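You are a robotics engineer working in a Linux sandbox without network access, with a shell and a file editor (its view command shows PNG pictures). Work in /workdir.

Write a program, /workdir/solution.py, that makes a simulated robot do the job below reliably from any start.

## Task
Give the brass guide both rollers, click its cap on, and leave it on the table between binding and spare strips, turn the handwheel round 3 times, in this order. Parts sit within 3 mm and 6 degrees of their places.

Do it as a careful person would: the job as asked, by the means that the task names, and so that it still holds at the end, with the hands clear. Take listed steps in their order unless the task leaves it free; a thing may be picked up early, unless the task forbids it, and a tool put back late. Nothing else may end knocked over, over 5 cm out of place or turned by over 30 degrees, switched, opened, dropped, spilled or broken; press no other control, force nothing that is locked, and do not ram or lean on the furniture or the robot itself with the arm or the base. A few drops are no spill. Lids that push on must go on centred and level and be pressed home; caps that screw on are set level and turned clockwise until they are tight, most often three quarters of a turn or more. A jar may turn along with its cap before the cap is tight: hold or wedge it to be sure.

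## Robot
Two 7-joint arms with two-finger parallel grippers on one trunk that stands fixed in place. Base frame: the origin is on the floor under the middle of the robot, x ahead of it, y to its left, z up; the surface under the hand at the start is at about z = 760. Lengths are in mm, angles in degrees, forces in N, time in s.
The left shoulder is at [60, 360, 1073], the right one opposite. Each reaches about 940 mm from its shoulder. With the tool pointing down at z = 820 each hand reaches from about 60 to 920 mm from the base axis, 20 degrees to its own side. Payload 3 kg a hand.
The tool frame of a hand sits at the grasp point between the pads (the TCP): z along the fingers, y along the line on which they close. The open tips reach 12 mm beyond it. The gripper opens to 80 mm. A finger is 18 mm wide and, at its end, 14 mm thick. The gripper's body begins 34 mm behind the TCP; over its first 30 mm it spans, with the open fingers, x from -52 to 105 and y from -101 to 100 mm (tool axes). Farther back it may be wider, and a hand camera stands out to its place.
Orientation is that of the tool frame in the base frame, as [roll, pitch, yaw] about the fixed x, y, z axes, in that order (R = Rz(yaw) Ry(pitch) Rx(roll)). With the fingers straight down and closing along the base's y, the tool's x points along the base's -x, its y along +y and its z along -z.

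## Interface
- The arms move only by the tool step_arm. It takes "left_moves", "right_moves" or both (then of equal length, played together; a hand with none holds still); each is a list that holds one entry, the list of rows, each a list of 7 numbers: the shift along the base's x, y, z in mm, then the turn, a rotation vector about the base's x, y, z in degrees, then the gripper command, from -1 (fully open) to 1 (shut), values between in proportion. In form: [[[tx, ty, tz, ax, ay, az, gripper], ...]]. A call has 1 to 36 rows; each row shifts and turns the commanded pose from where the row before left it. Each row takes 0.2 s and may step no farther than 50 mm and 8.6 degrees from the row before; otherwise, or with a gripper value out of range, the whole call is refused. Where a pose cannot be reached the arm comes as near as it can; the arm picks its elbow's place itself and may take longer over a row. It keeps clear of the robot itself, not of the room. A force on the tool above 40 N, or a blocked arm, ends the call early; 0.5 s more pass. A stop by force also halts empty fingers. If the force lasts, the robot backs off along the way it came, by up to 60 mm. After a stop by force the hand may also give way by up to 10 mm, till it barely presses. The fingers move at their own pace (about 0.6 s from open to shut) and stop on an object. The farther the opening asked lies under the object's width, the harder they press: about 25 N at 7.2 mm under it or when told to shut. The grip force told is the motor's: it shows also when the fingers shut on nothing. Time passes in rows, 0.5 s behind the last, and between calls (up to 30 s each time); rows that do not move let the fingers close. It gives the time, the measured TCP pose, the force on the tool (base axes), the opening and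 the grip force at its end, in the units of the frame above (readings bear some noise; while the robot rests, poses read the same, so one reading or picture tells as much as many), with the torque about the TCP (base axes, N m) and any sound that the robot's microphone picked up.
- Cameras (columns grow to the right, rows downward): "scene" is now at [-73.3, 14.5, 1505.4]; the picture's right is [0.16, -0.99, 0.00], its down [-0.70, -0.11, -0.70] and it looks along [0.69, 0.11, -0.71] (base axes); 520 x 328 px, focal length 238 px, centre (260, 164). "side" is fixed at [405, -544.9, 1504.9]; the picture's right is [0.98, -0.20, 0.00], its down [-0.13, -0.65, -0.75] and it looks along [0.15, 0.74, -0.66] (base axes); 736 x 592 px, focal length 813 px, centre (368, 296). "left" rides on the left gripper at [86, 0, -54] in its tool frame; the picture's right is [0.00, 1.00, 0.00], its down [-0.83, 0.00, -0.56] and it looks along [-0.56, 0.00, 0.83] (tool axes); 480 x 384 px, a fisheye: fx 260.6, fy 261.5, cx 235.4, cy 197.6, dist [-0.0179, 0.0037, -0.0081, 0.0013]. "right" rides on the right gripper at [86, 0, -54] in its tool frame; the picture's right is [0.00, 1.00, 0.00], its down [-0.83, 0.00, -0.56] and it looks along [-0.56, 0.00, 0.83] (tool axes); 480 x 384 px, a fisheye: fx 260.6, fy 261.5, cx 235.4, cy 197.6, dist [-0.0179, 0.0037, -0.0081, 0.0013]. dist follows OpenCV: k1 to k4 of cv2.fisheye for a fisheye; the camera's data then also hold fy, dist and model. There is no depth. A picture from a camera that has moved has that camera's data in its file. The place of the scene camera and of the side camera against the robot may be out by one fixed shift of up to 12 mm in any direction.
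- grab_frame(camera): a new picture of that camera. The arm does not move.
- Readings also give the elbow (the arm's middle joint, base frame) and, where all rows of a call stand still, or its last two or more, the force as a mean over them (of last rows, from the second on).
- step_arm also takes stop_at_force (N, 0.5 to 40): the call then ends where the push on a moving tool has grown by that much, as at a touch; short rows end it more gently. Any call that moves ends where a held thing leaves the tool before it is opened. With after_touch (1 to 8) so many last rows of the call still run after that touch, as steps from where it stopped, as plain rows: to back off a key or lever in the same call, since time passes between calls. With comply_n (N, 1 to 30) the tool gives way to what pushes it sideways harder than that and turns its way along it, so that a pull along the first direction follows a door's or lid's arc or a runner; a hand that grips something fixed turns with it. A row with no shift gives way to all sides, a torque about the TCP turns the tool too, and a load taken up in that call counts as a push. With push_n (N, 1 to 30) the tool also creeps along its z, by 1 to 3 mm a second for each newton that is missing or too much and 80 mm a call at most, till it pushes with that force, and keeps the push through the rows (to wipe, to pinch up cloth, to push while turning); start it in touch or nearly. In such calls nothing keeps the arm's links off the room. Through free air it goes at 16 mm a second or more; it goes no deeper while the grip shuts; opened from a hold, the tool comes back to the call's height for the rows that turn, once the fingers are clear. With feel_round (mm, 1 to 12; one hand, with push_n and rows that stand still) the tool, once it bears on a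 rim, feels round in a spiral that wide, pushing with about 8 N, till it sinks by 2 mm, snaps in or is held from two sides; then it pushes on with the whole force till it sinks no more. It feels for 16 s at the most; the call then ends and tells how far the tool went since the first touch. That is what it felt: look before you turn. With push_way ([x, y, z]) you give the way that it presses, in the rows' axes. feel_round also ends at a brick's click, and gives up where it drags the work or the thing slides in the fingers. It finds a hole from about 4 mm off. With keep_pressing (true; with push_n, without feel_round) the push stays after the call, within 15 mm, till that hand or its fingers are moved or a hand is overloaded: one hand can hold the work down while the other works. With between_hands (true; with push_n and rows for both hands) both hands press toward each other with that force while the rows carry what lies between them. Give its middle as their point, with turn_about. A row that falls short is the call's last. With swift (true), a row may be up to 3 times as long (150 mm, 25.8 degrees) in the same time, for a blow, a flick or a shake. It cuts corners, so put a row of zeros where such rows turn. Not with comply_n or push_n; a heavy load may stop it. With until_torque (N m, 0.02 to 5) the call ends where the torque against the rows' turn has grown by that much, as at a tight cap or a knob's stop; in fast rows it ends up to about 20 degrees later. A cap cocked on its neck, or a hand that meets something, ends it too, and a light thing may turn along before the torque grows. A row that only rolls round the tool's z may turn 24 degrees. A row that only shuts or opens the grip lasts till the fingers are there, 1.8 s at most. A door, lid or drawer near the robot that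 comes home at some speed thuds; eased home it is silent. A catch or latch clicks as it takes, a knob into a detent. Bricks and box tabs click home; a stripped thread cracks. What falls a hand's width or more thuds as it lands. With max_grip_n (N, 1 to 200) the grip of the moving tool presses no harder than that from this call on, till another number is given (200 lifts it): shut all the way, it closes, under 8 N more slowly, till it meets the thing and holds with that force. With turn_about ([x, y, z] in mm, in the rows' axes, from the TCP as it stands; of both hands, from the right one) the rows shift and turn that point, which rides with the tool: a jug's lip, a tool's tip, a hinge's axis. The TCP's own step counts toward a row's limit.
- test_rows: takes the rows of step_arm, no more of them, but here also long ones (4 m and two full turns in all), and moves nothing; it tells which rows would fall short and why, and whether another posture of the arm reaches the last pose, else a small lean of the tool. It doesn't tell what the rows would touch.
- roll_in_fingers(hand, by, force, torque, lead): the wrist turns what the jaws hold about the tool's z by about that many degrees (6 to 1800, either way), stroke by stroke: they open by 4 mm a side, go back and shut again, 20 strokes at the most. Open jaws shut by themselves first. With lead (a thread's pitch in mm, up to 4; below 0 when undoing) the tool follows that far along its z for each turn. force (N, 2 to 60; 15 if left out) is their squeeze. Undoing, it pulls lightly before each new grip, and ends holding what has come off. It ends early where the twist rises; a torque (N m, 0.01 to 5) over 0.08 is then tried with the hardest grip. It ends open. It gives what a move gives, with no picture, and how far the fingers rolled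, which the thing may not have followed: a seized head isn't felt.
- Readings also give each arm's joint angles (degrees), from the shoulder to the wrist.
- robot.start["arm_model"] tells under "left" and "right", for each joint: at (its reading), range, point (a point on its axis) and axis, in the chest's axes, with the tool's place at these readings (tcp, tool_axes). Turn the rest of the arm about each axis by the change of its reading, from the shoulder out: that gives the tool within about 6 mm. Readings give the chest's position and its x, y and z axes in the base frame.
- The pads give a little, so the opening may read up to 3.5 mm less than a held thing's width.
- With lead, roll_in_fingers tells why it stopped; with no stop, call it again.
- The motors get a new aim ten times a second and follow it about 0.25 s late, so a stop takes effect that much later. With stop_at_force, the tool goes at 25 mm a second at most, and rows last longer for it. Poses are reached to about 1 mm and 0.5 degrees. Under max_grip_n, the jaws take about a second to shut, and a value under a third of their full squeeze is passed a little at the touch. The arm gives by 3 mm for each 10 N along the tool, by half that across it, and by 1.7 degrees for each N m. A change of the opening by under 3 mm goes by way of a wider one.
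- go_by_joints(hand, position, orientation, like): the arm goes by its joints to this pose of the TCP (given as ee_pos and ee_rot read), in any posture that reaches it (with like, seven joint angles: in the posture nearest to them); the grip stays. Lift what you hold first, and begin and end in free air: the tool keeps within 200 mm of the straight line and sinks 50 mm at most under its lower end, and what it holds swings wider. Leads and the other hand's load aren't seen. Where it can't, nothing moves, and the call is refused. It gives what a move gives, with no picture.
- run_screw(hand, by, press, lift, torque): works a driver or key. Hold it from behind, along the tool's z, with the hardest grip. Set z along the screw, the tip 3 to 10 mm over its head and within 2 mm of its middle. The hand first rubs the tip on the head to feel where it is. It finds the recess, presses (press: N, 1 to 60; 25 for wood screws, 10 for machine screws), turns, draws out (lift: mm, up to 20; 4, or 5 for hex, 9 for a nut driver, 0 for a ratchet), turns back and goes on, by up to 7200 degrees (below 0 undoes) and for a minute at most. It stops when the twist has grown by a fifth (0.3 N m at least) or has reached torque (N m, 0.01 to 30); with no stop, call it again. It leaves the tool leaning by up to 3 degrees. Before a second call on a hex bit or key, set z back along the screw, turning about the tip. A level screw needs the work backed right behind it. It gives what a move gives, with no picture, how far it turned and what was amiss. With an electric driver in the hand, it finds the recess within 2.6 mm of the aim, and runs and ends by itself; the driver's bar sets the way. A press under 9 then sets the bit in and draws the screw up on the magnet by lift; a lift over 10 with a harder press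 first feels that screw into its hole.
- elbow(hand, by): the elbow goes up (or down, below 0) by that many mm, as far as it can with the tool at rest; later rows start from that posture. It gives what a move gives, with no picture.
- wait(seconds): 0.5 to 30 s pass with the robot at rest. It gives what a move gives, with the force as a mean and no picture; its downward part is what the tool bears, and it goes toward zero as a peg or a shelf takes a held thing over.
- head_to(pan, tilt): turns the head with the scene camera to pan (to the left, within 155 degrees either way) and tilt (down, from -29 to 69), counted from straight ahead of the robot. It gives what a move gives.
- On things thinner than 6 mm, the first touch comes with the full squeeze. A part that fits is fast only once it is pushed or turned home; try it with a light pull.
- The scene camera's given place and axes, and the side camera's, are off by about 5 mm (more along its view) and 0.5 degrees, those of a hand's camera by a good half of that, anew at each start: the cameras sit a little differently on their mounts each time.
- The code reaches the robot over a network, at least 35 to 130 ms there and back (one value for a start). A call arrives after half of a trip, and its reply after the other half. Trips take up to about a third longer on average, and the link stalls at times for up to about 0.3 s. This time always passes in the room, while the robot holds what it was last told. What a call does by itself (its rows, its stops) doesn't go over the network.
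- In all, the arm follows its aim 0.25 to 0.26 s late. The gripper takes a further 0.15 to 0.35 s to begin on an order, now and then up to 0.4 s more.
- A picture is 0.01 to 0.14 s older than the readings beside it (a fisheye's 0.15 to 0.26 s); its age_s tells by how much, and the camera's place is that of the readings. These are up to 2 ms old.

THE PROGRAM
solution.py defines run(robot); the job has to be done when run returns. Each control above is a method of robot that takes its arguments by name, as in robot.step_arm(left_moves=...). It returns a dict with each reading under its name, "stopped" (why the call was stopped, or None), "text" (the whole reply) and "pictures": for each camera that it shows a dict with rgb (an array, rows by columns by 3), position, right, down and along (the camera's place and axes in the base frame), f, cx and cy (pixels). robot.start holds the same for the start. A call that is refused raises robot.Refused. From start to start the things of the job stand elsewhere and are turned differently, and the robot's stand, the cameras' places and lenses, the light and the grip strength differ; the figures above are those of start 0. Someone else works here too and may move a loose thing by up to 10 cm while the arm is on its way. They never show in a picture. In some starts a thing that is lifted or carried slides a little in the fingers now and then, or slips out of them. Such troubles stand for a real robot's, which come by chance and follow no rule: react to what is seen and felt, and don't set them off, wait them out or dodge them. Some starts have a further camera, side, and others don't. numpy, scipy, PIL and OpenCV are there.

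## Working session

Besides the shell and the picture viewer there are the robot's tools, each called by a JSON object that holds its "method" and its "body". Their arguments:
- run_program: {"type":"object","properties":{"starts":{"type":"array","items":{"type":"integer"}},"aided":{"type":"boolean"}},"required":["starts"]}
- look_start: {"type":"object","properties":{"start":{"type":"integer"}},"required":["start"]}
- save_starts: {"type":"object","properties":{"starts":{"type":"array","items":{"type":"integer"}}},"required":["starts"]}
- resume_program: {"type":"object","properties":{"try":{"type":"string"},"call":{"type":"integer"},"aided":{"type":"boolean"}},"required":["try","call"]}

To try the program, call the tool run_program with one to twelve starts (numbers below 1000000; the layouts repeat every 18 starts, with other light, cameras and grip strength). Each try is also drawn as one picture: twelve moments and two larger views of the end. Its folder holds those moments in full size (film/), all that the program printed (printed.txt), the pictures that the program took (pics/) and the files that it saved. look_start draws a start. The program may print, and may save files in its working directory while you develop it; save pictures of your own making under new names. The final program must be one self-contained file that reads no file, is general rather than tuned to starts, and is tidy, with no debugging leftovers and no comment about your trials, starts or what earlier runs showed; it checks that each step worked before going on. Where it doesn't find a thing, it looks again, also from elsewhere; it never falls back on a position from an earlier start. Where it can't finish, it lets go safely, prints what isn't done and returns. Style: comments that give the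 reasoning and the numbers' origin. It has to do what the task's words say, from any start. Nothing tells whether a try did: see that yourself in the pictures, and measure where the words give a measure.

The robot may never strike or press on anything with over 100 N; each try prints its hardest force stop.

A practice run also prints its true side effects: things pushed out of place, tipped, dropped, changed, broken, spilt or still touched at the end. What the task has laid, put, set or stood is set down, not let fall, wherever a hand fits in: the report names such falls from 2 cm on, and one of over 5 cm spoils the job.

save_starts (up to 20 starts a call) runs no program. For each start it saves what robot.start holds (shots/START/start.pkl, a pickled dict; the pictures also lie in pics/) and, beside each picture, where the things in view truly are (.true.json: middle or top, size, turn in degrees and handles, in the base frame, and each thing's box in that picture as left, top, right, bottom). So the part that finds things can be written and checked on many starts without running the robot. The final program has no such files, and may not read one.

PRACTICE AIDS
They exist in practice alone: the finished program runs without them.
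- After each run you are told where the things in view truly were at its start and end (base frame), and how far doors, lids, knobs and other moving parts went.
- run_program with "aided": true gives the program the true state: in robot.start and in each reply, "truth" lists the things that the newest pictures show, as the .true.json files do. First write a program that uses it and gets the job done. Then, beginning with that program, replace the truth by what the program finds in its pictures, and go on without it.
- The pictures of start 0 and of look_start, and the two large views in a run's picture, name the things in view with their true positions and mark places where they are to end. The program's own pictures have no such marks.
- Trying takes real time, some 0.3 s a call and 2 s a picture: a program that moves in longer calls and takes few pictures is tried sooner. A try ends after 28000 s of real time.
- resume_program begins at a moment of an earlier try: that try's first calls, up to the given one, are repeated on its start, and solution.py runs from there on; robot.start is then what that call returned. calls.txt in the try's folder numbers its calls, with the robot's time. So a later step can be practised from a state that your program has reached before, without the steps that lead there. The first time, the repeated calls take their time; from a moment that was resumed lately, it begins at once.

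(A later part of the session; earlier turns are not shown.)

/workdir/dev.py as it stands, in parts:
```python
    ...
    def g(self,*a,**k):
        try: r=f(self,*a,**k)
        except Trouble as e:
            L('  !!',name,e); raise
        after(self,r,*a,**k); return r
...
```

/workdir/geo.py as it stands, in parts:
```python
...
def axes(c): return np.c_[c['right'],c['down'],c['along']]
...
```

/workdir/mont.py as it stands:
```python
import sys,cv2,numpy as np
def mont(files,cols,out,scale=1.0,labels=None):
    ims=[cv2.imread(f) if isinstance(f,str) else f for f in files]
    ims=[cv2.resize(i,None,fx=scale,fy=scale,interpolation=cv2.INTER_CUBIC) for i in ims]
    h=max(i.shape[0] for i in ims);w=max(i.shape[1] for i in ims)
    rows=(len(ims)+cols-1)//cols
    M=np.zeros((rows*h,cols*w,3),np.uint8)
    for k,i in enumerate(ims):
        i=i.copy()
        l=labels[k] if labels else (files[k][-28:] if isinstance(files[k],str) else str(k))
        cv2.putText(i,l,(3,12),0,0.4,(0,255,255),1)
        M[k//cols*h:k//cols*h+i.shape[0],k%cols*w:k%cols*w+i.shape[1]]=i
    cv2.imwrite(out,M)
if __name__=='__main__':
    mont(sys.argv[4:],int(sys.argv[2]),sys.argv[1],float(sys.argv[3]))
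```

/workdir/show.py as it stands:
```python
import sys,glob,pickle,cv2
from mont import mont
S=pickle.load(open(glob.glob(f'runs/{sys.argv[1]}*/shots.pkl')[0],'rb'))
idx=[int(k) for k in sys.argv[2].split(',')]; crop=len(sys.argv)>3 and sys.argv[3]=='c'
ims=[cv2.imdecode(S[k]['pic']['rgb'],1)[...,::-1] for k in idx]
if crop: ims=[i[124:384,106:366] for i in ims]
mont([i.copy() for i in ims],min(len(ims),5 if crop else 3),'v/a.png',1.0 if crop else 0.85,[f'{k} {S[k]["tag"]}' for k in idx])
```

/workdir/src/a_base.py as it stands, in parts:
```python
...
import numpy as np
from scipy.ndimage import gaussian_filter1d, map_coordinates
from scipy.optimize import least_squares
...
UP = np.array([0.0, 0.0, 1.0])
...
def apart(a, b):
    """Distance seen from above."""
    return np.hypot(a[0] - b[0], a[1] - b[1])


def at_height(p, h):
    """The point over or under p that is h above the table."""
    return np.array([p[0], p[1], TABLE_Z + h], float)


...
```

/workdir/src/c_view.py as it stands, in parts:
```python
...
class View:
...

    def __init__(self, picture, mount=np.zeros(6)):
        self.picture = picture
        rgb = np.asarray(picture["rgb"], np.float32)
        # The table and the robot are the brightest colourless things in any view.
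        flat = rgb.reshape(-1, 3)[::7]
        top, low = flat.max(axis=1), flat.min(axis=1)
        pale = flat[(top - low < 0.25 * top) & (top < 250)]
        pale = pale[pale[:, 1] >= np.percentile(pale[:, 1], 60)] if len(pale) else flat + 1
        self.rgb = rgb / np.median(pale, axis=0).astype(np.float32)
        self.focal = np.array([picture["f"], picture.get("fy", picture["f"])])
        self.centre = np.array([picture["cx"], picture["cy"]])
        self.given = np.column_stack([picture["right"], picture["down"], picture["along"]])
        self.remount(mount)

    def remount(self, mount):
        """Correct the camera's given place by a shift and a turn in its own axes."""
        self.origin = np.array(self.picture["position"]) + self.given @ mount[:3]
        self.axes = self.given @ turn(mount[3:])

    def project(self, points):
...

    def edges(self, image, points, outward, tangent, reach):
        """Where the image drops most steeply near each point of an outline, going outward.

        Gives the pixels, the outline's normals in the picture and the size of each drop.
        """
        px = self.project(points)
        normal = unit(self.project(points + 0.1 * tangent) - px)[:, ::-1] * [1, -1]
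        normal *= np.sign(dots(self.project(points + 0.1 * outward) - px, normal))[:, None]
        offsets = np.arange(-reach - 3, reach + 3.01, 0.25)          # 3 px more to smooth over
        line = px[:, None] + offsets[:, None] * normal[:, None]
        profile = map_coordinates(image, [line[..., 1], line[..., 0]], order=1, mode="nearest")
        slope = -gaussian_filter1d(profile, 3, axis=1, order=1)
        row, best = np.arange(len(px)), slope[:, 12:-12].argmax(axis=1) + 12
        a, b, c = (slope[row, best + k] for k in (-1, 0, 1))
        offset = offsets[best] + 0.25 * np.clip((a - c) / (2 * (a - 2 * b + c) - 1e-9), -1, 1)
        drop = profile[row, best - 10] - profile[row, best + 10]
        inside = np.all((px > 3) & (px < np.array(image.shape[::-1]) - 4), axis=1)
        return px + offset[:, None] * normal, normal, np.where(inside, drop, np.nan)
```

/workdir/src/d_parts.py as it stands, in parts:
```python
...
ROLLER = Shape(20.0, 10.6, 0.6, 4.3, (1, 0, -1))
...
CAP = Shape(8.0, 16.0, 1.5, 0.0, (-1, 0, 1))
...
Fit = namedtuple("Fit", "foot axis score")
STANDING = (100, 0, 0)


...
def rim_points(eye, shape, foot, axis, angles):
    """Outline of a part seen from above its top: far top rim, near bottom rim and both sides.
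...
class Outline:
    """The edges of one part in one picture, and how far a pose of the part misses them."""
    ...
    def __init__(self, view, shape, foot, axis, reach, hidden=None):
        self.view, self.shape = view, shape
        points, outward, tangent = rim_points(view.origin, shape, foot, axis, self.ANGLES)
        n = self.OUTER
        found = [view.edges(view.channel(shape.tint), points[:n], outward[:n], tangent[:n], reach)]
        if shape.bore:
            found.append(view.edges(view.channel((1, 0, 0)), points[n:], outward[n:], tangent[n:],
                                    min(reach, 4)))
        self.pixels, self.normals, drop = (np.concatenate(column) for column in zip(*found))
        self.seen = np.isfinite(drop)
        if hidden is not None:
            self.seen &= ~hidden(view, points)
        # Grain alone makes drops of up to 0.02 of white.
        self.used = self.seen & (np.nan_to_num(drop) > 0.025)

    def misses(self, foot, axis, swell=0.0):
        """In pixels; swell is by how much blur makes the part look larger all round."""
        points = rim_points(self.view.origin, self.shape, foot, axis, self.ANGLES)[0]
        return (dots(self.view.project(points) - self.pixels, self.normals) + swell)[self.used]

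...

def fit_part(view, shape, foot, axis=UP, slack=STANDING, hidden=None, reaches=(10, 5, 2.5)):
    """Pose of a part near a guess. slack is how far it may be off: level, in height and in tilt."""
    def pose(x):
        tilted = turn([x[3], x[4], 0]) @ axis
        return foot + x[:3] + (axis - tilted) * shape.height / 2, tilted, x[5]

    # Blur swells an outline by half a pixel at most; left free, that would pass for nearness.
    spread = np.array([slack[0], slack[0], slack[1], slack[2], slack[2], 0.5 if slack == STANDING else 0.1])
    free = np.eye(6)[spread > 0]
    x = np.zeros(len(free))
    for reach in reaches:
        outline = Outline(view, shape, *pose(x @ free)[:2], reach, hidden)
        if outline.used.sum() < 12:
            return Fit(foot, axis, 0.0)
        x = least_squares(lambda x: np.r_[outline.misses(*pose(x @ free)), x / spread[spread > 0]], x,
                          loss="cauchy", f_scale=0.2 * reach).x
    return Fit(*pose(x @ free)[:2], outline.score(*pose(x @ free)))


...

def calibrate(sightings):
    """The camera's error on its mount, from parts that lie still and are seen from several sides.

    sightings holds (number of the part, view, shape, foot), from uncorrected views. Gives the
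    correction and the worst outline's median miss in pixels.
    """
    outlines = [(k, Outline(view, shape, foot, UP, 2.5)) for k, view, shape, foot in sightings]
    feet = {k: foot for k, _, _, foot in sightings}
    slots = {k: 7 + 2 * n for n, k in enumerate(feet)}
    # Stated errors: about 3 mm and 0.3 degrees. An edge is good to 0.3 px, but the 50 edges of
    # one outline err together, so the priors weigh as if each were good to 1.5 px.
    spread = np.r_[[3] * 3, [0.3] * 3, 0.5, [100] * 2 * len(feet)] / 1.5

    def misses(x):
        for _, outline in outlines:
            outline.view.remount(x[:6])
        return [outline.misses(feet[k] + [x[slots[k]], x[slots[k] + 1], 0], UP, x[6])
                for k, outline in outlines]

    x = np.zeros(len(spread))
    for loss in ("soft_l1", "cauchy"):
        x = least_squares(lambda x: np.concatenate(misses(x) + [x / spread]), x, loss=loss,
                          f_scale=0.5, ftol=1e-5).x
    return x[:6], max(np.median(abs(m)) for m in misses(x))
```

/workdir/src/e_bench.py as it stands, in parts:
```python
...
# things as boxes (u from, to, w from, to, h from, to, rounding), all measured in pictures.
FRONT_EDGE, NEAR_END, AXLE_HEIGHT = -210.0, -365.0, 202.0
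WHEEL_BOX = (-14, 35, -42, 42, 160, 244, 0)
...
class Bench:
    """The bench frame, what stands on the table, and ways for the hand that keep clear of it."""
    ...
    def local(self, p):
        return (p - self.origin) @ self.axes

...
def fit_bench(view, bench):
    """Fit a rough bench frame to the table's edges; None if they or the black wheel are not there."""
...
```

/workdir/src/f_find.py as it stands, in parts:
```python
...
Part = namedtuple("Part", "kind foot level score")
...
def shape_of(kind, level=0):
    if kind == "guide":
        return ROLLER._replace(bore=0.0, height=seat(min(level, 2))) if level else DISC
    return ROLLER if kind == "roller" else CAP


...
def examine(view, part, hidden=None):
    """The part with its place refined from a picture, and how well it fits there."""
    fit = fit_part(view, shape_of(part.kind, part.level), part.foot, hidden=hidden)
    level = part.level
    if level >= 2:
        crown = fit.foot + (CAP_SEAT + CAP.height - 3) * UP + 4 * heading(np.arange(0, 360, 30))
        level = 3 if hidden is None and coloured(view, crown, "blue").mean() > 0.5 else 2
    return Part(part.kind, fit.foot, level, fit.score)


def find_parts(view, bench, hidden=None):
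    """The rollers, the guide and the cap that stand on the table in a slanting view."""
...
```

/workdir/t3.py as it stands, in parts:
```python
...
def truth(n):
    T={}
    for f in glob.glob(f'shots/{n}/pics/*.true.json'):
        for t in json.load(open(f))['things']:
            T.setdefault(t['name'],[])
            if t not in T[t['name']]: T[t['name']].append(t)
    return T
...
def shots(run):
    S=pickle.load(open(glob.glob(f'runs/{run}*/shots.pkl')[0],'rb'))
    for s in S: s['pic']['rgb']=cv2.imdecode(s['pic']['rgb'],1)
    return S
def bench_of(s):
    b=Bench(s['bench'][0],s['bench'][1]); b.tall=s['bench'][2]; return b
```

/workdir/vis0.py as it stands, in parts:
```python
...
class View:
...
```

View /workdir/v/a.png

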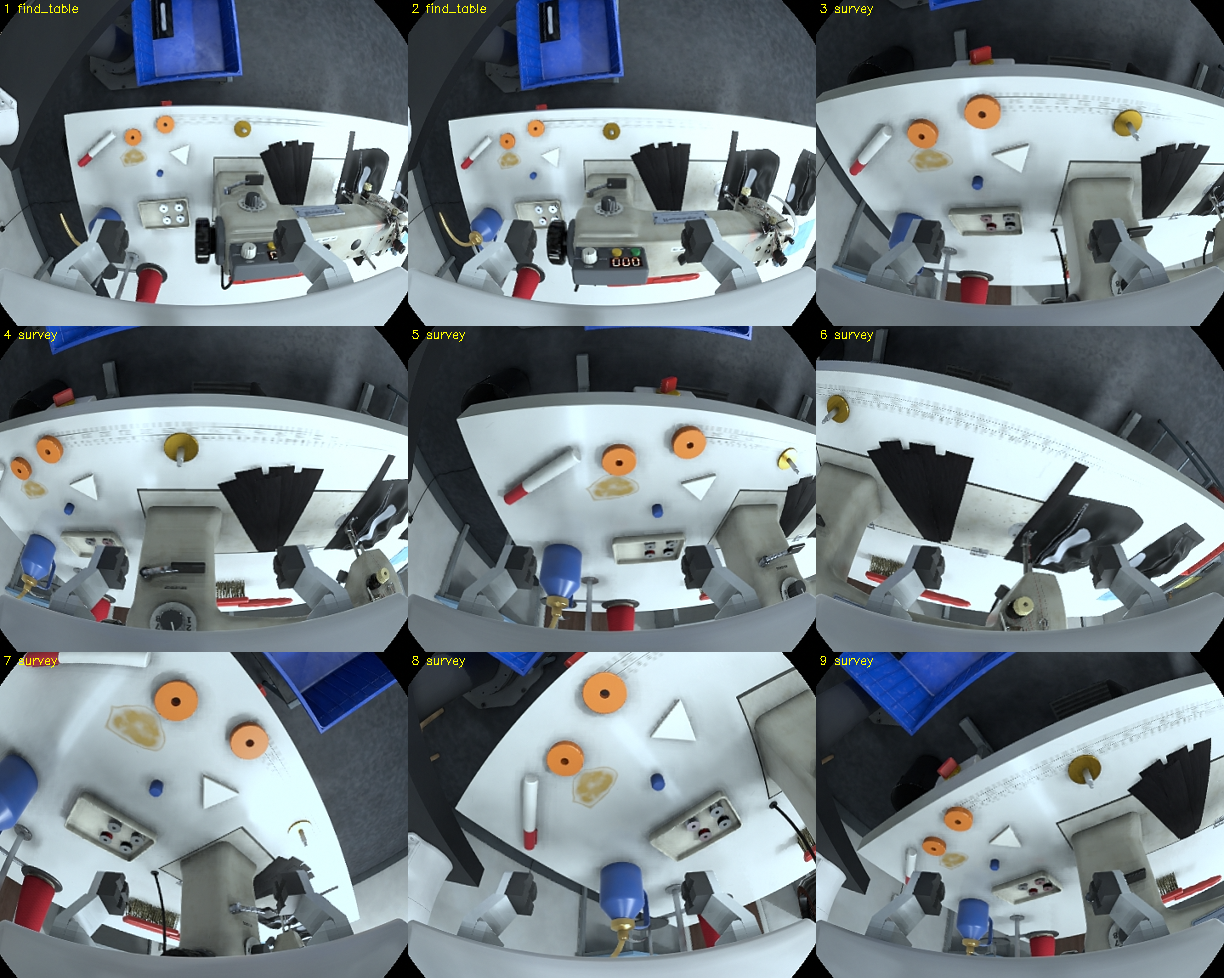

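```bash
cd /workdir && ls runs/013_start102 runs/013_start102/pics | head -30; cat > t7.py <<'E'
from t3 import *
from mont import mont
import sys
np.set_printoptions(precision=1,suppress=True,linewidth=220)
run=sys.argv[1]; n=int(run.split('start')[1])%18
S=shots(run); T=truth(n)
R=[at_height(t['centre'],0) for t in T['guide roller']]
print(R)
ims=[]
for k in map(int,sys.argv[2].split(',')):
    s=S[k]; v=View(s['pic'],np.zeros(6)); raw=np.asarray(s['pic']['rgb'])
    print(k,s['tag'],'white',np.median((raw/np.maximum(v.rgb,1e-6)).reshape(-1,3),axis=0),'clipped',(raw.max(axis=2)>250).mean())
    for r in R:
        c=v.project(r+5*UP)
        if not(20<c[0]<460 and 20<c[1]<300): continue
        f=fit_part(v,ROLLER,r); g=fit_part(v,ROLLER,r,UP,(100,4,0))
        o=Outline(v,ROLLER,f.foot,UP,2.5)
        print('   ',f.foot-r,round(f.score,2),g.foot-r,round(g.score,2))
        if len(sys.argv)>3: print(o.misses(f.foot,UP))
        z=3; im=cv2.resize(raw,None,fx=z,fy=z,interpolation=cv2.INTER_CUBIC)
        for x,y in v.project(rim_points(v.origin,ROLLER,f.foot,UP,Outline.ANGLES)[0]): cv2.circle(im,(int((x+.5)*z),int((y+.5)*z)),1,(0,0,255),-1)
        for x,y in o.pixels[o.used]: cv2.circle(im,(int((x+.5)*z),int((y+.5)*z)),1,(0,200,0),-1)
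        im=cv2.copyMakeBorder(im,200,200,200,200,0); cx,cy=int(c[0]*z)+200,int(c[1]*z)+200
        ims.append(im[cy-150:cy+150,cx-150:cx+150].copy())
mont(ims[:12],4,'v/a.png',1.0)
E
python3 t7.py 013_start102 3,5,11,12,13,14,15,16 | tail -24
```

```text
runs/013_start102:
calls.txt
film
film.png
log.txt
pics
printed.txt
shots.pkl
solution.py

runs/013_start102/pics:
000_left.json
000_left.png
000_right.json
000_right.png
000_scene.json
000_scene.png
000_side.json
000_side.png
004_left.json
004_left.png
006_left.json
006_left.png
008_left.json
008_left.png
011_left.json
011_left.png
013_left.json
013_left.png
016_left.json
    [-1.3 -0.3  0. ] 0.7 [ 4.1  1.  -8.4] 0.95
    [2.1 4.3 0. ] 0.7 [ 5.   0.7 -8. ] 0.97
    [-1.3 -0.3  0. ] 0.7 [ 4.1  1.  -8.4] 0.95
    [2.1 4.3 0. ] 0.7 [ 5.   0.7 -8. ] 0.97
    [-1.3 -0.3  0. ] 0.7 [ 4.1  1.  -8.4] 0.95
    [2.1 4.3 0. ] 0.7 [ 5.   0.7 -8. ] 0.97
15 calibrate_camera white [168. 184. 189.] clipped 0.07370876736111111
    [-0.6 -2.4  0. ] 0.7 [ 1.9  2.9 -8.5] 0.92
    [2. 2. 0.] 0.3 [ 2.3  2.1 -0.7] 0.4
    [-0.6 -2.4  0. ] 0.7 [ 1.9  2.9 -8.5] 0.92
    [2. 2. 0.] 0.3 [ 2.3  2.1 -0.7] 0.4
    [-0.6 -2.4  0. ] 0.7 [ 1.9  2.9 -8.5] 0.92
    [2. 2. 0.] 0.3 [ 2.3  2.1 -0.7] 0.4
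    [-0.6 -2.4  0. ] 0.7 [ 1.9  2.9 -8.5] 0.92
    [2. 2. 0.] 0.3 [ 2.3  2.1 -0.7] 0.4
16 calibrate_camera white [176. 193. 200.] clipped 0.03965386284722222
    [-1.4  2.6  0. ] 0.63 [ 0.   0.7 -8.8] 0.93
    [2.8 6.8 0. ] 0.2 [  0.3  -2.1 -12.7] 0.28
    [-1.4  2.6  0. ] 0.63 [ 0.   0.7 -8.8] 0.93
    [2.8 6.8 0. ] 0.2 [  0.3  -2.1 -12.7] 0.28
    [-1.4  2.6  0. ] 0.63 [ 0.   0.7 -8.8] 0.93
    [2.8 6.8 0. ] 0.2 [  0.3  -2.1 -12.7] 0.28
    [-1.4  2.6  0. ] 0.63 [ 0.   0.7 -8.8] 0.93
    [2.8 6.8 0. ] 0.2 [  0.3  -2.1 -12.7] 0.28
```

View /workdir/v/a.png

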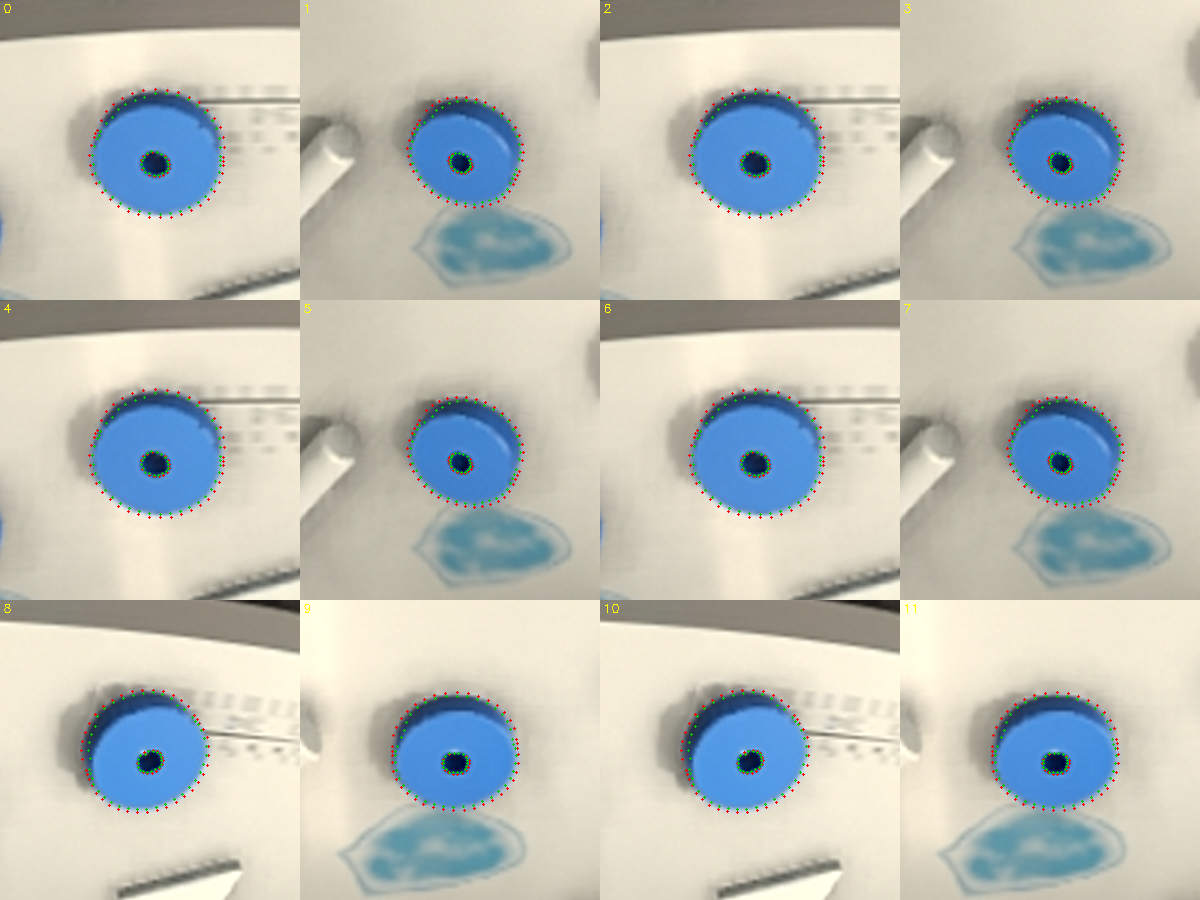

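```bash
cd /workdir && sed -i 's/^    for r in R:/    for r in R[:2]:/' t7.py && head -30 runs/013_start101/log.txt | cut -c1-150; python3 show.py 013_start101 1,2,3,4,5,6,7,8,9
```

```text
[0 t5]table [695.27 -20.03 760.  ] 44.836609281151375 17
 travel [ -60. -200.  170.] [134.84 -12.  ] [ 16.   5.  16. 139.   3.  24. -16.]
[1 t10]survey roller0[578.76 -86.46]s1.00 cap0[515.66   6.47]s1.00 roller0[489.49 -51.8 ]s0.97 guide0[672.04 138.64]s0.95
 travel [-168. -123.  150.] [134.84   0.  ] [ 27.  21.  17. 117.  -9.  43.   4.]
[2 t14] travel [-168. -123.   62.] [74.84  0.  ] [ 20.  33.  24. 116. -22.  35. -46.]
[3 t18] travel [-168. -123.   62.] [134.84   0.  ] [ 31.  31.  12. 117. -12.  34.   7.]
[4 t22] travel [-168. -123.   62.] [194.84   0.  ] [ 42.  30.   2. 117.  -1.  33.  59.]
[5 t27] travel [-168. -123.   62.] [239.84   0.  ] [ 51.  30.  -7. 117.   6.  33.  99.]
[6 t31] travel [-168. -123.   70.] [134.84  30.  ] [ 33.  45.  14.  87. -10.  79.   4.]
[7 t38]  !! calibrate_camera the camera could not be checked
 travel [ -60. -200.  170.] [134.84 -12.  ] [ 16.   6.  16. 138.   3.  24. -17.]
[8 t43]survey roller0[ 491.56 -123.51]s1.00 cap0[515.84   6.55]s1.00 guide0[672.37 138.83]s0.95 roller0[578.99 -86.47]s0.95
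 travel [-129.  -35.  150.] [134.84   0.  ] [ 29.  34.  14.  95. -10.  52.   2.]
[9 t48] travel [-129.  -35.   62.] [74.84  0.  ] [ 22.  45.  22.  94. -22.  45. -52.]
[10 t53] travel [-129.  -35.   62.] [134.84   0.  ] [ 31.  43.  11.  94. -11.  44.   2.]
[11 t58] travel [-129.  -35.   62.] [194.84   0.  ] [41. 42. -0. 94.  0. 44. 56.]
[12 t62] travel [-129.  -35.   62.] [239.84   0.  ] [48. 42. -8. 94.  8. 44. 95.]
[13 t67]  !! travel there is no clear way for the arm
  !! calibrate_camera the camera could not be checked
 travel [ -60. -200.  170.] [134.84 -12.  ] [ 24.   6.   8. 139.   5.  24. -18.]
[14 t76]survey roller0[579.05 -86.58]s1.00 cap0[515.84   6.32]s1.00 guide0[672.31 138.79]s0.95 roller0[ 491.54 -123.71]s0.95
 travel [-129.  -35.  150.] [134.84   0.  ] [34. 34.  7. 94. -5. 52. -1.]
[15 t81] travel [-129.  -35.   62.] [74.84  0.  ] [ 27.  44.  15.  94. -15.  45. -56.]
[16 t85] travel [-129.  -35.   62.] [134.84   0.  ] [36. 42.  5. 95. -4. 43. -2.]
[17 t91] travel [-129.  -35.   62.] [194.84   0.  ] [46. 42. -6. 94.  6. 44. 52.]
[18 t96] travel [-129.  -35.   62.] [239.84   0.  ] [ 53.  43. -14.  94.  14.  44.  92.]
[19 t100]  !! travel there is no clear way for the arm
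  !! calibrate_camera the camera could not be checked
 travel [ -60. -200.  170.] [134.84 -12.  ] [ 33.   6.  -1. 139.   7.  24. -20.]
[20 t108]survey roller0[578.73 -86.13]s1.00 roller0[ 491.47 -123.45]s1.00 cap0[515.63   6.49]s1.00 guide0[671.68 138.86]s0.98
```

View /workdir/v/a.png

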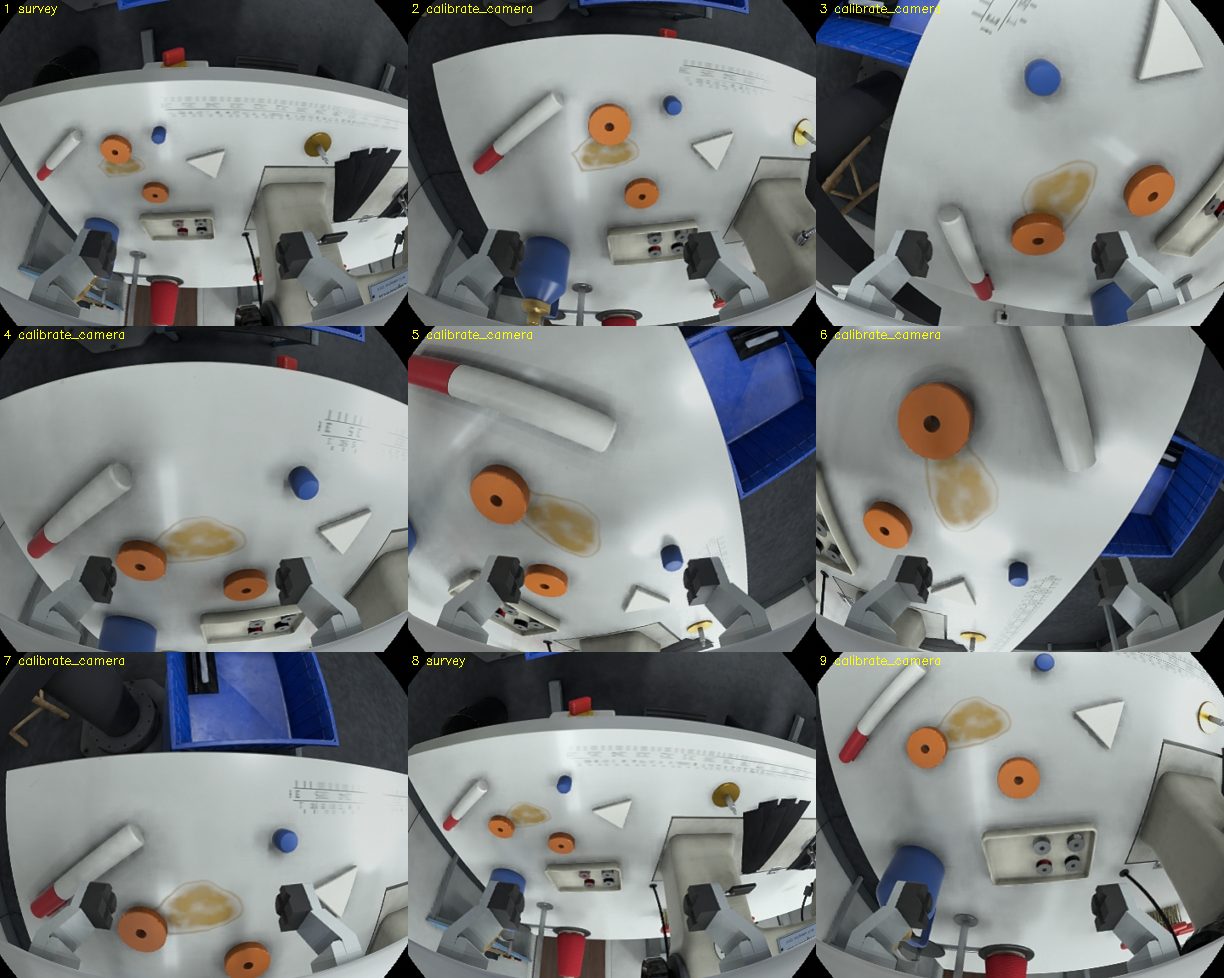

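```bash
cd /workdir && cp -r src old/src_v1 && python3 - <<'E'
p='src/c_view.py'; s=open(p).read()
s=s.replace('''    def __init__(self, picture, mount=np.zeros(6)):''','''    def __init__(self, picture, mount=None):''')
s=s.replace('''        """Correct the camera's given place by a shift and a turn in its own axes."""
        self.origin''','''        """Correct the camera's given place by a shift and a turn in its own axes, if known.

        doubt is how far off the height of a thing on the table may then seem.
        """
        self.doubt, mount = (5.0, np.zeros(6)) if mount is None else (0.5, mount)
        self.origin''')
s=s.replace('''    def edges(self, image, points, outward, tangent, reach):''','''    def edges(self, image, points, outward, tangent, reach, outermost=False):''')
s=s.replace('''        Gives the pixels, the outline's normals in the picture and the size of each drop.
''','''        Gives the pixels, the outline's normals in the picture and the size of each drop. With
        outermost, the drop to the ground counts for more than that from a lit to a shaded face.
''')
s=s.replace('''        row, best = np.arange(len(px)), slope[:, 12:-12].argmax(axis=1) + 12
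''','''        merit = np.where(slope >= maximum_filter1d(slope, 3, axis=1), slope, 0)
        if outermost:
            merit /= profile - profile.min(axis=1, keepdims=True) + 0.1
        row, best = np.arange(len(px)), merit[:, 12:-12].argmax(axis=1) + 12
''')
open(p,'w').write(s)
p='src/a_base.py'; s=open(p).read()
s=s.replace("gaussian_filter1d, map_coordinates","gaussian_filter1d, map_coordinates, maximum_filter1d")
open(p,'w').write(s)
p='src/d_parts.py'; s=open(p).read()
s=s.replace("outward[:n], tangent[:n], reach)]","outward[:n], tangent[:n], reach, True)]")
s=s.replace('''def fit_part(view, shape, foot, axis=UP, slack=STANDING, hidden=None, reaches=(10, 5, 2.5)):
    """Pose of a part near a guess. slack is how far it may be off: level, in height and in tilt."""
''','''def fit_part(view, shape, foot, axis=UP, slack=None, hidden=None, reaches=(10, 5, 2.5)):
    """Pose of a part near a guess. slack is how far it may be off: level, in height and in tilt.

    Without it, the part stands somewhere on the table.
    """
''')
s=s.replace('''    spread = np.array([slack[0], slack[0], slack[1], slack[2], slack[2], 0.5 if slack == STANDING else 0.1])
''','''    level, height, tilt, swell = (*slack, 0.1) if slack else (100, view.doubt, 0, 0.5)
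    spread = np.array([level, level, height, tilt, tilt, swell])
''')
s=s.replace("STANDING = (100, 0, 0)\n","")
a=s.index('def calibrate')
s=s[:a]+'''def calibrate(sightings):
    """The camera's error on its mount, from parts that lie still and are seen from several sides.

    sightings holds (view, shape, foot), from uncorrected views. None if they are too few.
    """
    feet, outlines = [], []
    for view, shape, foot in sightings:
        # Uncorrected views place a part within 12 mm; one that has been moved counts as another.
        k = next((k for k, other in enumerate(feet) if apart(other, foot) < 12), len(feet))
        feet += [at_height(foot, 0)] * (k == len(feet))
        outlines.append((k, Outline(view, shape, *fit_part(view, shape, foot)[:2], 2.5)))
    # Stated errors: about 3 mm, more along the view, and 0.3 degrees. An edge is good to 0.3 px,
    # but the 50 edges of one outline err together, so the priors weigh as if each were good to 1.5.
    spread = np.r_[3, 3, 5, [0.3] * 3, 0.5, [100] * 2 * len(feet)] / 1.5

    def misses(x):
        for view in {outline.view for _, outline in outlines}:
            view.remount(x[:6])
        return [outline.misses(feet[k] + [*x[7 + 2 * k:9 + 2 * k], 0], UP, x[6]) for k, outline in outlines]

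    x = np.zeros(len(spread))
    for loss in ("soft_l1", "cauchy"):
        times_seen = np.bincount([k for k, _ in outlines])
        outlines = [(k, outline) for k, outline in outlines if times_seen[k] > 2]
        if sum(outline.shape is not CAP for _, outline in outlines) < 6:
            return None
        x = least_squares(lambda x: np.concatenate(misses(x) + [x / spread]), x, loss=loss,
                          f_scale=0.5, ftol=1e-4).x
        outlines = [pair for pair, miss in zip(outlines, misses(x)) if np.median(abs(miss)) < 1.5]
    return x[:6]
'''
open(p,'w').write(s)
p='src/f_find.py'; s=open(p).read()
s=s.replace("return Part(part.kind, fit.foot, level, fit.score)","return Part(part.kind, at_height(fit.foot, 0), level, fit.score)")
open(p,'w').write(s)
E
cat > t8.py <<'E'
from t3 import *
import sys
np.set_printoptions(precision=1,suppress=True,linewidth=220)
def tparts(n):
    T=truth(n%18); out=[]
    for name,kind in (('guide roller','roller'),('brass guide','guide'),('guide cap','cap')):
        for t in T[name]:
            p=at_height(t['centre'],0)
            if all(apart(p,q)>3 for _,q in out): out.append((kind,p))
    return out,Bench(at_height(T['handwheel'][0]['pivot'],0),45.)
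for run in sys.argv[1:]:
    n=int(run.split('start')[1]); S=shots(run); TP,B=tparts(n)
    idx=[k for k,s in enumerate(S) if s['tag']=='calibrate_camera']
    groups=[g for g in np.split(idx,np.flatnonzero(np.diff(idx)>1)+1)][:3]
    for g in groups:
        views=[View(S[k]['pic']) for k in [g[0]-1,*g]]; b=bench_of(S[g[0]])
        t=time.time()
        seen=[(v,p) for v in views for p in find_parts(v,b)]
        t1=time.time()
        m=calibrate([(v,shape_of(p.kind,p.level),p.foot) for v,p in seen])
        line=f'{run} {g[0]} n={len(seen)} {t1-t:.1f}s {time.time()-t1:.1f}s '
        if m is None: print(line,None); continue
        errs=[];sc=[]
        for v in views:
            v.remount(m)
            for p in find_parts(v,b):
                d=min((p.foot-q for k,q in TP),key=np.linalg.norm)
                if np.linalg.norm(d)<10: errs.append(d[:2]); sc.append(p.score)
        errs=np.array(errs)
        ov=View(S[[k for k,s in enumerate(S) if s['tag']=='find_table'][-1]]['pic'],m); bb=fit_bench(ov,b)
        print(line,m[:3],(m[3:]*10),len(errs),'mean',errs.mean(0),'sd',errs.std(0),'score %.2f %.2f'%(np.mean(sc),np.min(sc)),'bench',bb and (B.local(bb.origin)[:2],round(bb.yaw,2)))
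E
python3 t8.py 012_start0 013_start100 013_start101 013_start102 013_start103 013_start104 013_start105 2>&1 | grep -v '^ *[0-9]* |' | tail -20
```

```text
012_start0 2 n=24 12.1s 6.8s  [-0.  -2.5 -0.1] [-3.4 -4.5  0.5] 24 mean [ 1.4 -0.9] sd [1.4 1.2] score 0.95 0.77 bench (array([1.7, 4.1]), np.float64(44.76))
013_start100 2 n=25 7.6s 6.5s  [-1.3  0.4 -1.6] [-0.3  3.7 -1.3] 24 mean [ 0.4 -1.4] sd [0.6 1.4] score 0.97 0.90 bench (array([3.6, 4.6]), np.float64(45.14))
013_start100 9 n=25 10.1s 8.2s  [-1.4  0.5 -1.9] [ 0.2  3.5 -1.7] 23 mean [ 0.3 -1.6] sd [0.6 1.4] score 0.96 0.92 bench (array([3. , 4.1]), np.float64(45.17))
013_start101 2 n=24 10.6s 7.7s  [ 1.6 -1.1  5.4] [-1.7  2.7 -4.5] 20 mean [ 1.  -0.2] sd [1.6 0.8] score 0.96 0.83 bench (array([4.6, 2.4]), np.float64(45.36))
013_start101 9 n=19 7.9s 4.1s  [ 1.9 -1.3  4.9] [-2.   0.7 -4. ] 13 mean [ 0.3 -0.3] sd [0.5 0.5] score 0.94 0.76 bench (array([2.5, 2.3]), np.float64(45.22))
013_start101 15 n=19 7.6s 5.7s  [ 2.1 -1.3  5.3] [-2.8  0.7 -2.6] 13 mean [ 0.7 -0.3] sd [0.5 0.7] score 0.94 0.78 bench (array([3. , 3.4]), np.float64(45.09))
013_start102 11 n=20 11.7s 8.3s  [-0.1  1.6 -7.9] [ 0.  -1.6  3.1] 20 mean [ 0.9 -0.4] sd [0.5 1. ] score 0.95 0.86 bench (array([5.8, 2.8]), np.float64(45.21))
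013_start102 33 n=19 8.1s 5.1s  [ 0.   1.4 -8.4] [-1.3 -1.4  2.9] 21 mean [ 1.  -0.1] sd [0.4 0.8] score 0.95 0.79 bench (array([5.5, 3.7]), np.float64(45.24))
013_start102 47 n=19 10.8s 5.1s  None
013_start103 4 n=26 10.9s 7.9s  [ 1.7 -0.9  2.5] [2.2 5.1 2.9] 26 mean [ 0.5 -0.1] sd [0.8 0.8] score 0.96 0.87 bench (array([4.9, 4.1]), np.float64(45.04))
013_start103 11 n=26 11.0s 6.0s  [ 2.  -1.2  3.1] [1.2 3.4 3.3] 26 mean [ 0.3 -0.4] sd [1.  0.8] score 0.96 0.81 bench (array([3.2, 4.9]), np.float64(44.94))
013_start103 18 n=26 10.6s 5.2s  [ 2.  -1.1  2.8] [1.8 3.5 4. ] 26 mean [ 0.6 -0.3] sd [1.  0.8] score 0.96 0.83 bench (array([3.2, 4.3]), np.float64(44.88))
013_start104 2 n=21 6.5s 6.7s  [-0.1 -3.1  1.3] [-0.3  2.3  0.2] 21 mean [ 0.4 -1.9] sd [1.3 2.8] score 0.97 0.93 bench None
013_start104 8 n=21 8.2s 5.3s  [ 0.5 -2.8  1.6] [-0.   0.4  5.5] 21 mean [ 0.5 -1.8] sd [0.9 2.2] score 0.97 0.90 bench None
013_start105 2 n=19 6.4s 4.0s  [-0.2 -2.3 -0.5] [-1.7  1.6  0.2] 19 mean [ 1.4 -0.7] sd [1.6 1.8] score 0.95 0.87 bench (array([4.1, 3.4]), np.float64(45.04))
```

```bash
cd /workdir && sed -i 's/FRONT_EDGE, NEAR_END, AXLE_HEIGHT = -210.0, -365.0, 202.0/FRONT_EDGE, NEAR_END, AXLE_HEIGHT = -206.5, -361.5, 202.0/' src/e_bench.py && sed -i 's/^if __name__==.*/if False:/' t3.py && cat > t9.py <<'E'
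import sys; a=sys.argv[1:]; sys.argv=sys.argv[:1]
from t8 import *
run=a[0]; n=int(run.split('start')[1]); S=shots(run); TP,B=tparts(n)
g=list(range(int(a[1])-1,int(a[1])+6)); views=[View(S[k]['pic']) for k in g]; b=bench_of(S[g[0]])
seen=[(v,p) for v in views for p in find_parts(v,b)]
m=calibrate([(v,shape_of(p.kind,p.level),p.foot) for v,p in seen]); print(m)
for v,p in seen:
    v.remount(m); f=fit_part(v,shape_of(p.kind),p.foot,UP,(100,4,0)); q=examine(v,p)
    t=min((q for k,q in TP),key=lambda q:apart(q,p.foot))
    print(views.index(v),p.kind,t[:2],'px',v.project(t),'dist %.0f'%np.linalg.norm(t-v.origin),'raw',(p.foot-t)[:2],'cal',(q.foot-t)[:2],'%.2f'%q.score,'free',f.foot-t)
E
python3 t9.py 013_start104 2
```

```text
[ 0.5 -3.   1.6 -0.   0.   0.4]
0 cap [610.   2.] px [247.1 226.9] dist 336 raw [ 4.8 -5.8] cal [ 0.9 -1.8] 1.00 free [ 1.2 -2.1 -0.3]
0 roller [503.  93.] px [238.3 132.4] dist 240 raw [ 3.2 -5.1] cal [ 3.4 -3.9] 0.98 free [ 3.4 -3.8 -7.2]
0 guide [576. 142.] px [325.2 148.7] dist 264 raw [ 2.4 -1.8] cal [ 0.3 -0.3] 0.95 free [ 11.3  -2.9 -13.6]
0 roller [443.   9.] px [136.5 151. ] dist 268 raw [  1.1 -10.6] cal [ 0.9 -9.2] 0.97 free [ 0.8 -9.1 -9.1]
1 cap [610.   2.] px [246.8 260.1] dist 302 raw [ 4.2 -4.8] cal [ 0.4 -1.2] 1.00 free [ 0.6 -1.4 -0.3]
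1 roller [503.  93.] px [236.2 144.5] dist 219 raw [ 1.8 -3.5] cal [ 1.4 -1.8] 0.97 free [ 1.3 -1.7 -4.3]
1 guide [576. 142.] px [331.3 163.4] dist 242 raw [ 2.8 -1.4] cal [0.5 0. ] 0.95 free [  7.6  -0.5 -10.6]
1 roller [443.   9.] px [125.8 165.9] dist 247 raw [ 0.1 -7.9] cal [-0.8 -6. ] 0.95 free [-0.8 -5.6 -6.3]
2 roller [503.  93.] px [231.1 208. ] dist 143 raw [-1.2 -2.4] cal [-0.2 -0.8] 1.00 free [-0.3 -1.  -0.6]
2 cap [610.   2.] px [391.2 266.6] dist 223 raw [  7.4 -15.9] cal [ 1.2 -1.9] 1.00 free [  8.7 -17.3  -9.5]
2 roller [443.   9.] px [188.2 303.8] dist 218 raw [-4.6 -9.1] cal [-4.2 -7.2] 0.98 free [-4.1 -6.9 -3. ]
2 guide [576. 142.] px [353.8  91.4] dist 129 raw [ 0.8 -1.6] cal [ 1.1 -0.1] 0.95 free [ 2.  -0.6 -2.1]
3 roller [443.   9.] px [ 82.9 226.6] dist 182 raw [ 0.2 -6.5] cal [-1.  -4.6] 1.00 free [-1.  -4.2 -1.9]
3 roller [503.  93.] px [237.1 206.3] dist 140 raw [ 1.3 -2.5] cal [ 0.4 -1. ] 0.95 free [ 0.5 -1.1 -1. ]
3 guide [576. 142.] px [371.7 226.3] dist 174 raw [ 3.7 -1.3] cal [ 0.8 -0.1] 0.95 free [ 5.9 -0.5 -4.3]
4 guide [576. 142.] px [278.2 296.3] dist 206 raw [-6.4 -3.9] cal [ 1. -0.] 0.93 free [ 2.2  0.5 -0.8]
4 roller [443.   9.] px [100.8  69.7] dist 129 raw [ 1.5 -2.1] cal [-0.6 -1.7] 0.97 free [-0.6 -1.7 -1.2]
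4 roller [503.  93.] px [243.2 210.9] dist 142 raw [ 2.8 -0.3] cal [ 1.1 -0.2] 0.97 free [ 1.  -0.3 -1.4]
5 roller [443.   9.] px [268.   16.7] dist 115 raw [ 0.5 -0.7] cal [-1.1 -1.4] 1.00 free [-1.1 -1.4  0.1]
5 cap [610.   2.] px [ 29.4 184.4] dist 187 raw [17.  -1.2] cal [ 1.8 -2. ] 0.62 free [ 30.3  -4.2 -20.3]
5 roller [503.  93.] px [242.3 217.7] dist 146 raw [1.6 1.5] cal [0.3 0.3] 0.95 free [ 0.3  0.2 -1. ]
6 cap [610.   2.] px [246.4 227.2] dist 333 raw [ 4.4 -5.5] cal [ 0.4 -1.5] 1.00 free [ 0.8 -1.8 -0.3]
6 roller [503.  93.] px [237.7 131.7] dist 238 raw [ 2.3 -4.5] cal [ 2.5 -3.2] 0.97 free [ 2.3 -3.1 -5.9]
6 guide [576. 142.] px [325.3 148.5] dist 262 raw [ 2.1 -1.7] cal [-0.1 -0.2] 0.95 free [ 10.4  -2.6 -13. ]
6 roller [443.   9.] px [135.1 150.3] dist 266 raw [  0.6 -10.1] cal [ 0.4 -8.7] 0.95 free [ 0.3 -8.6 -8.7]
```

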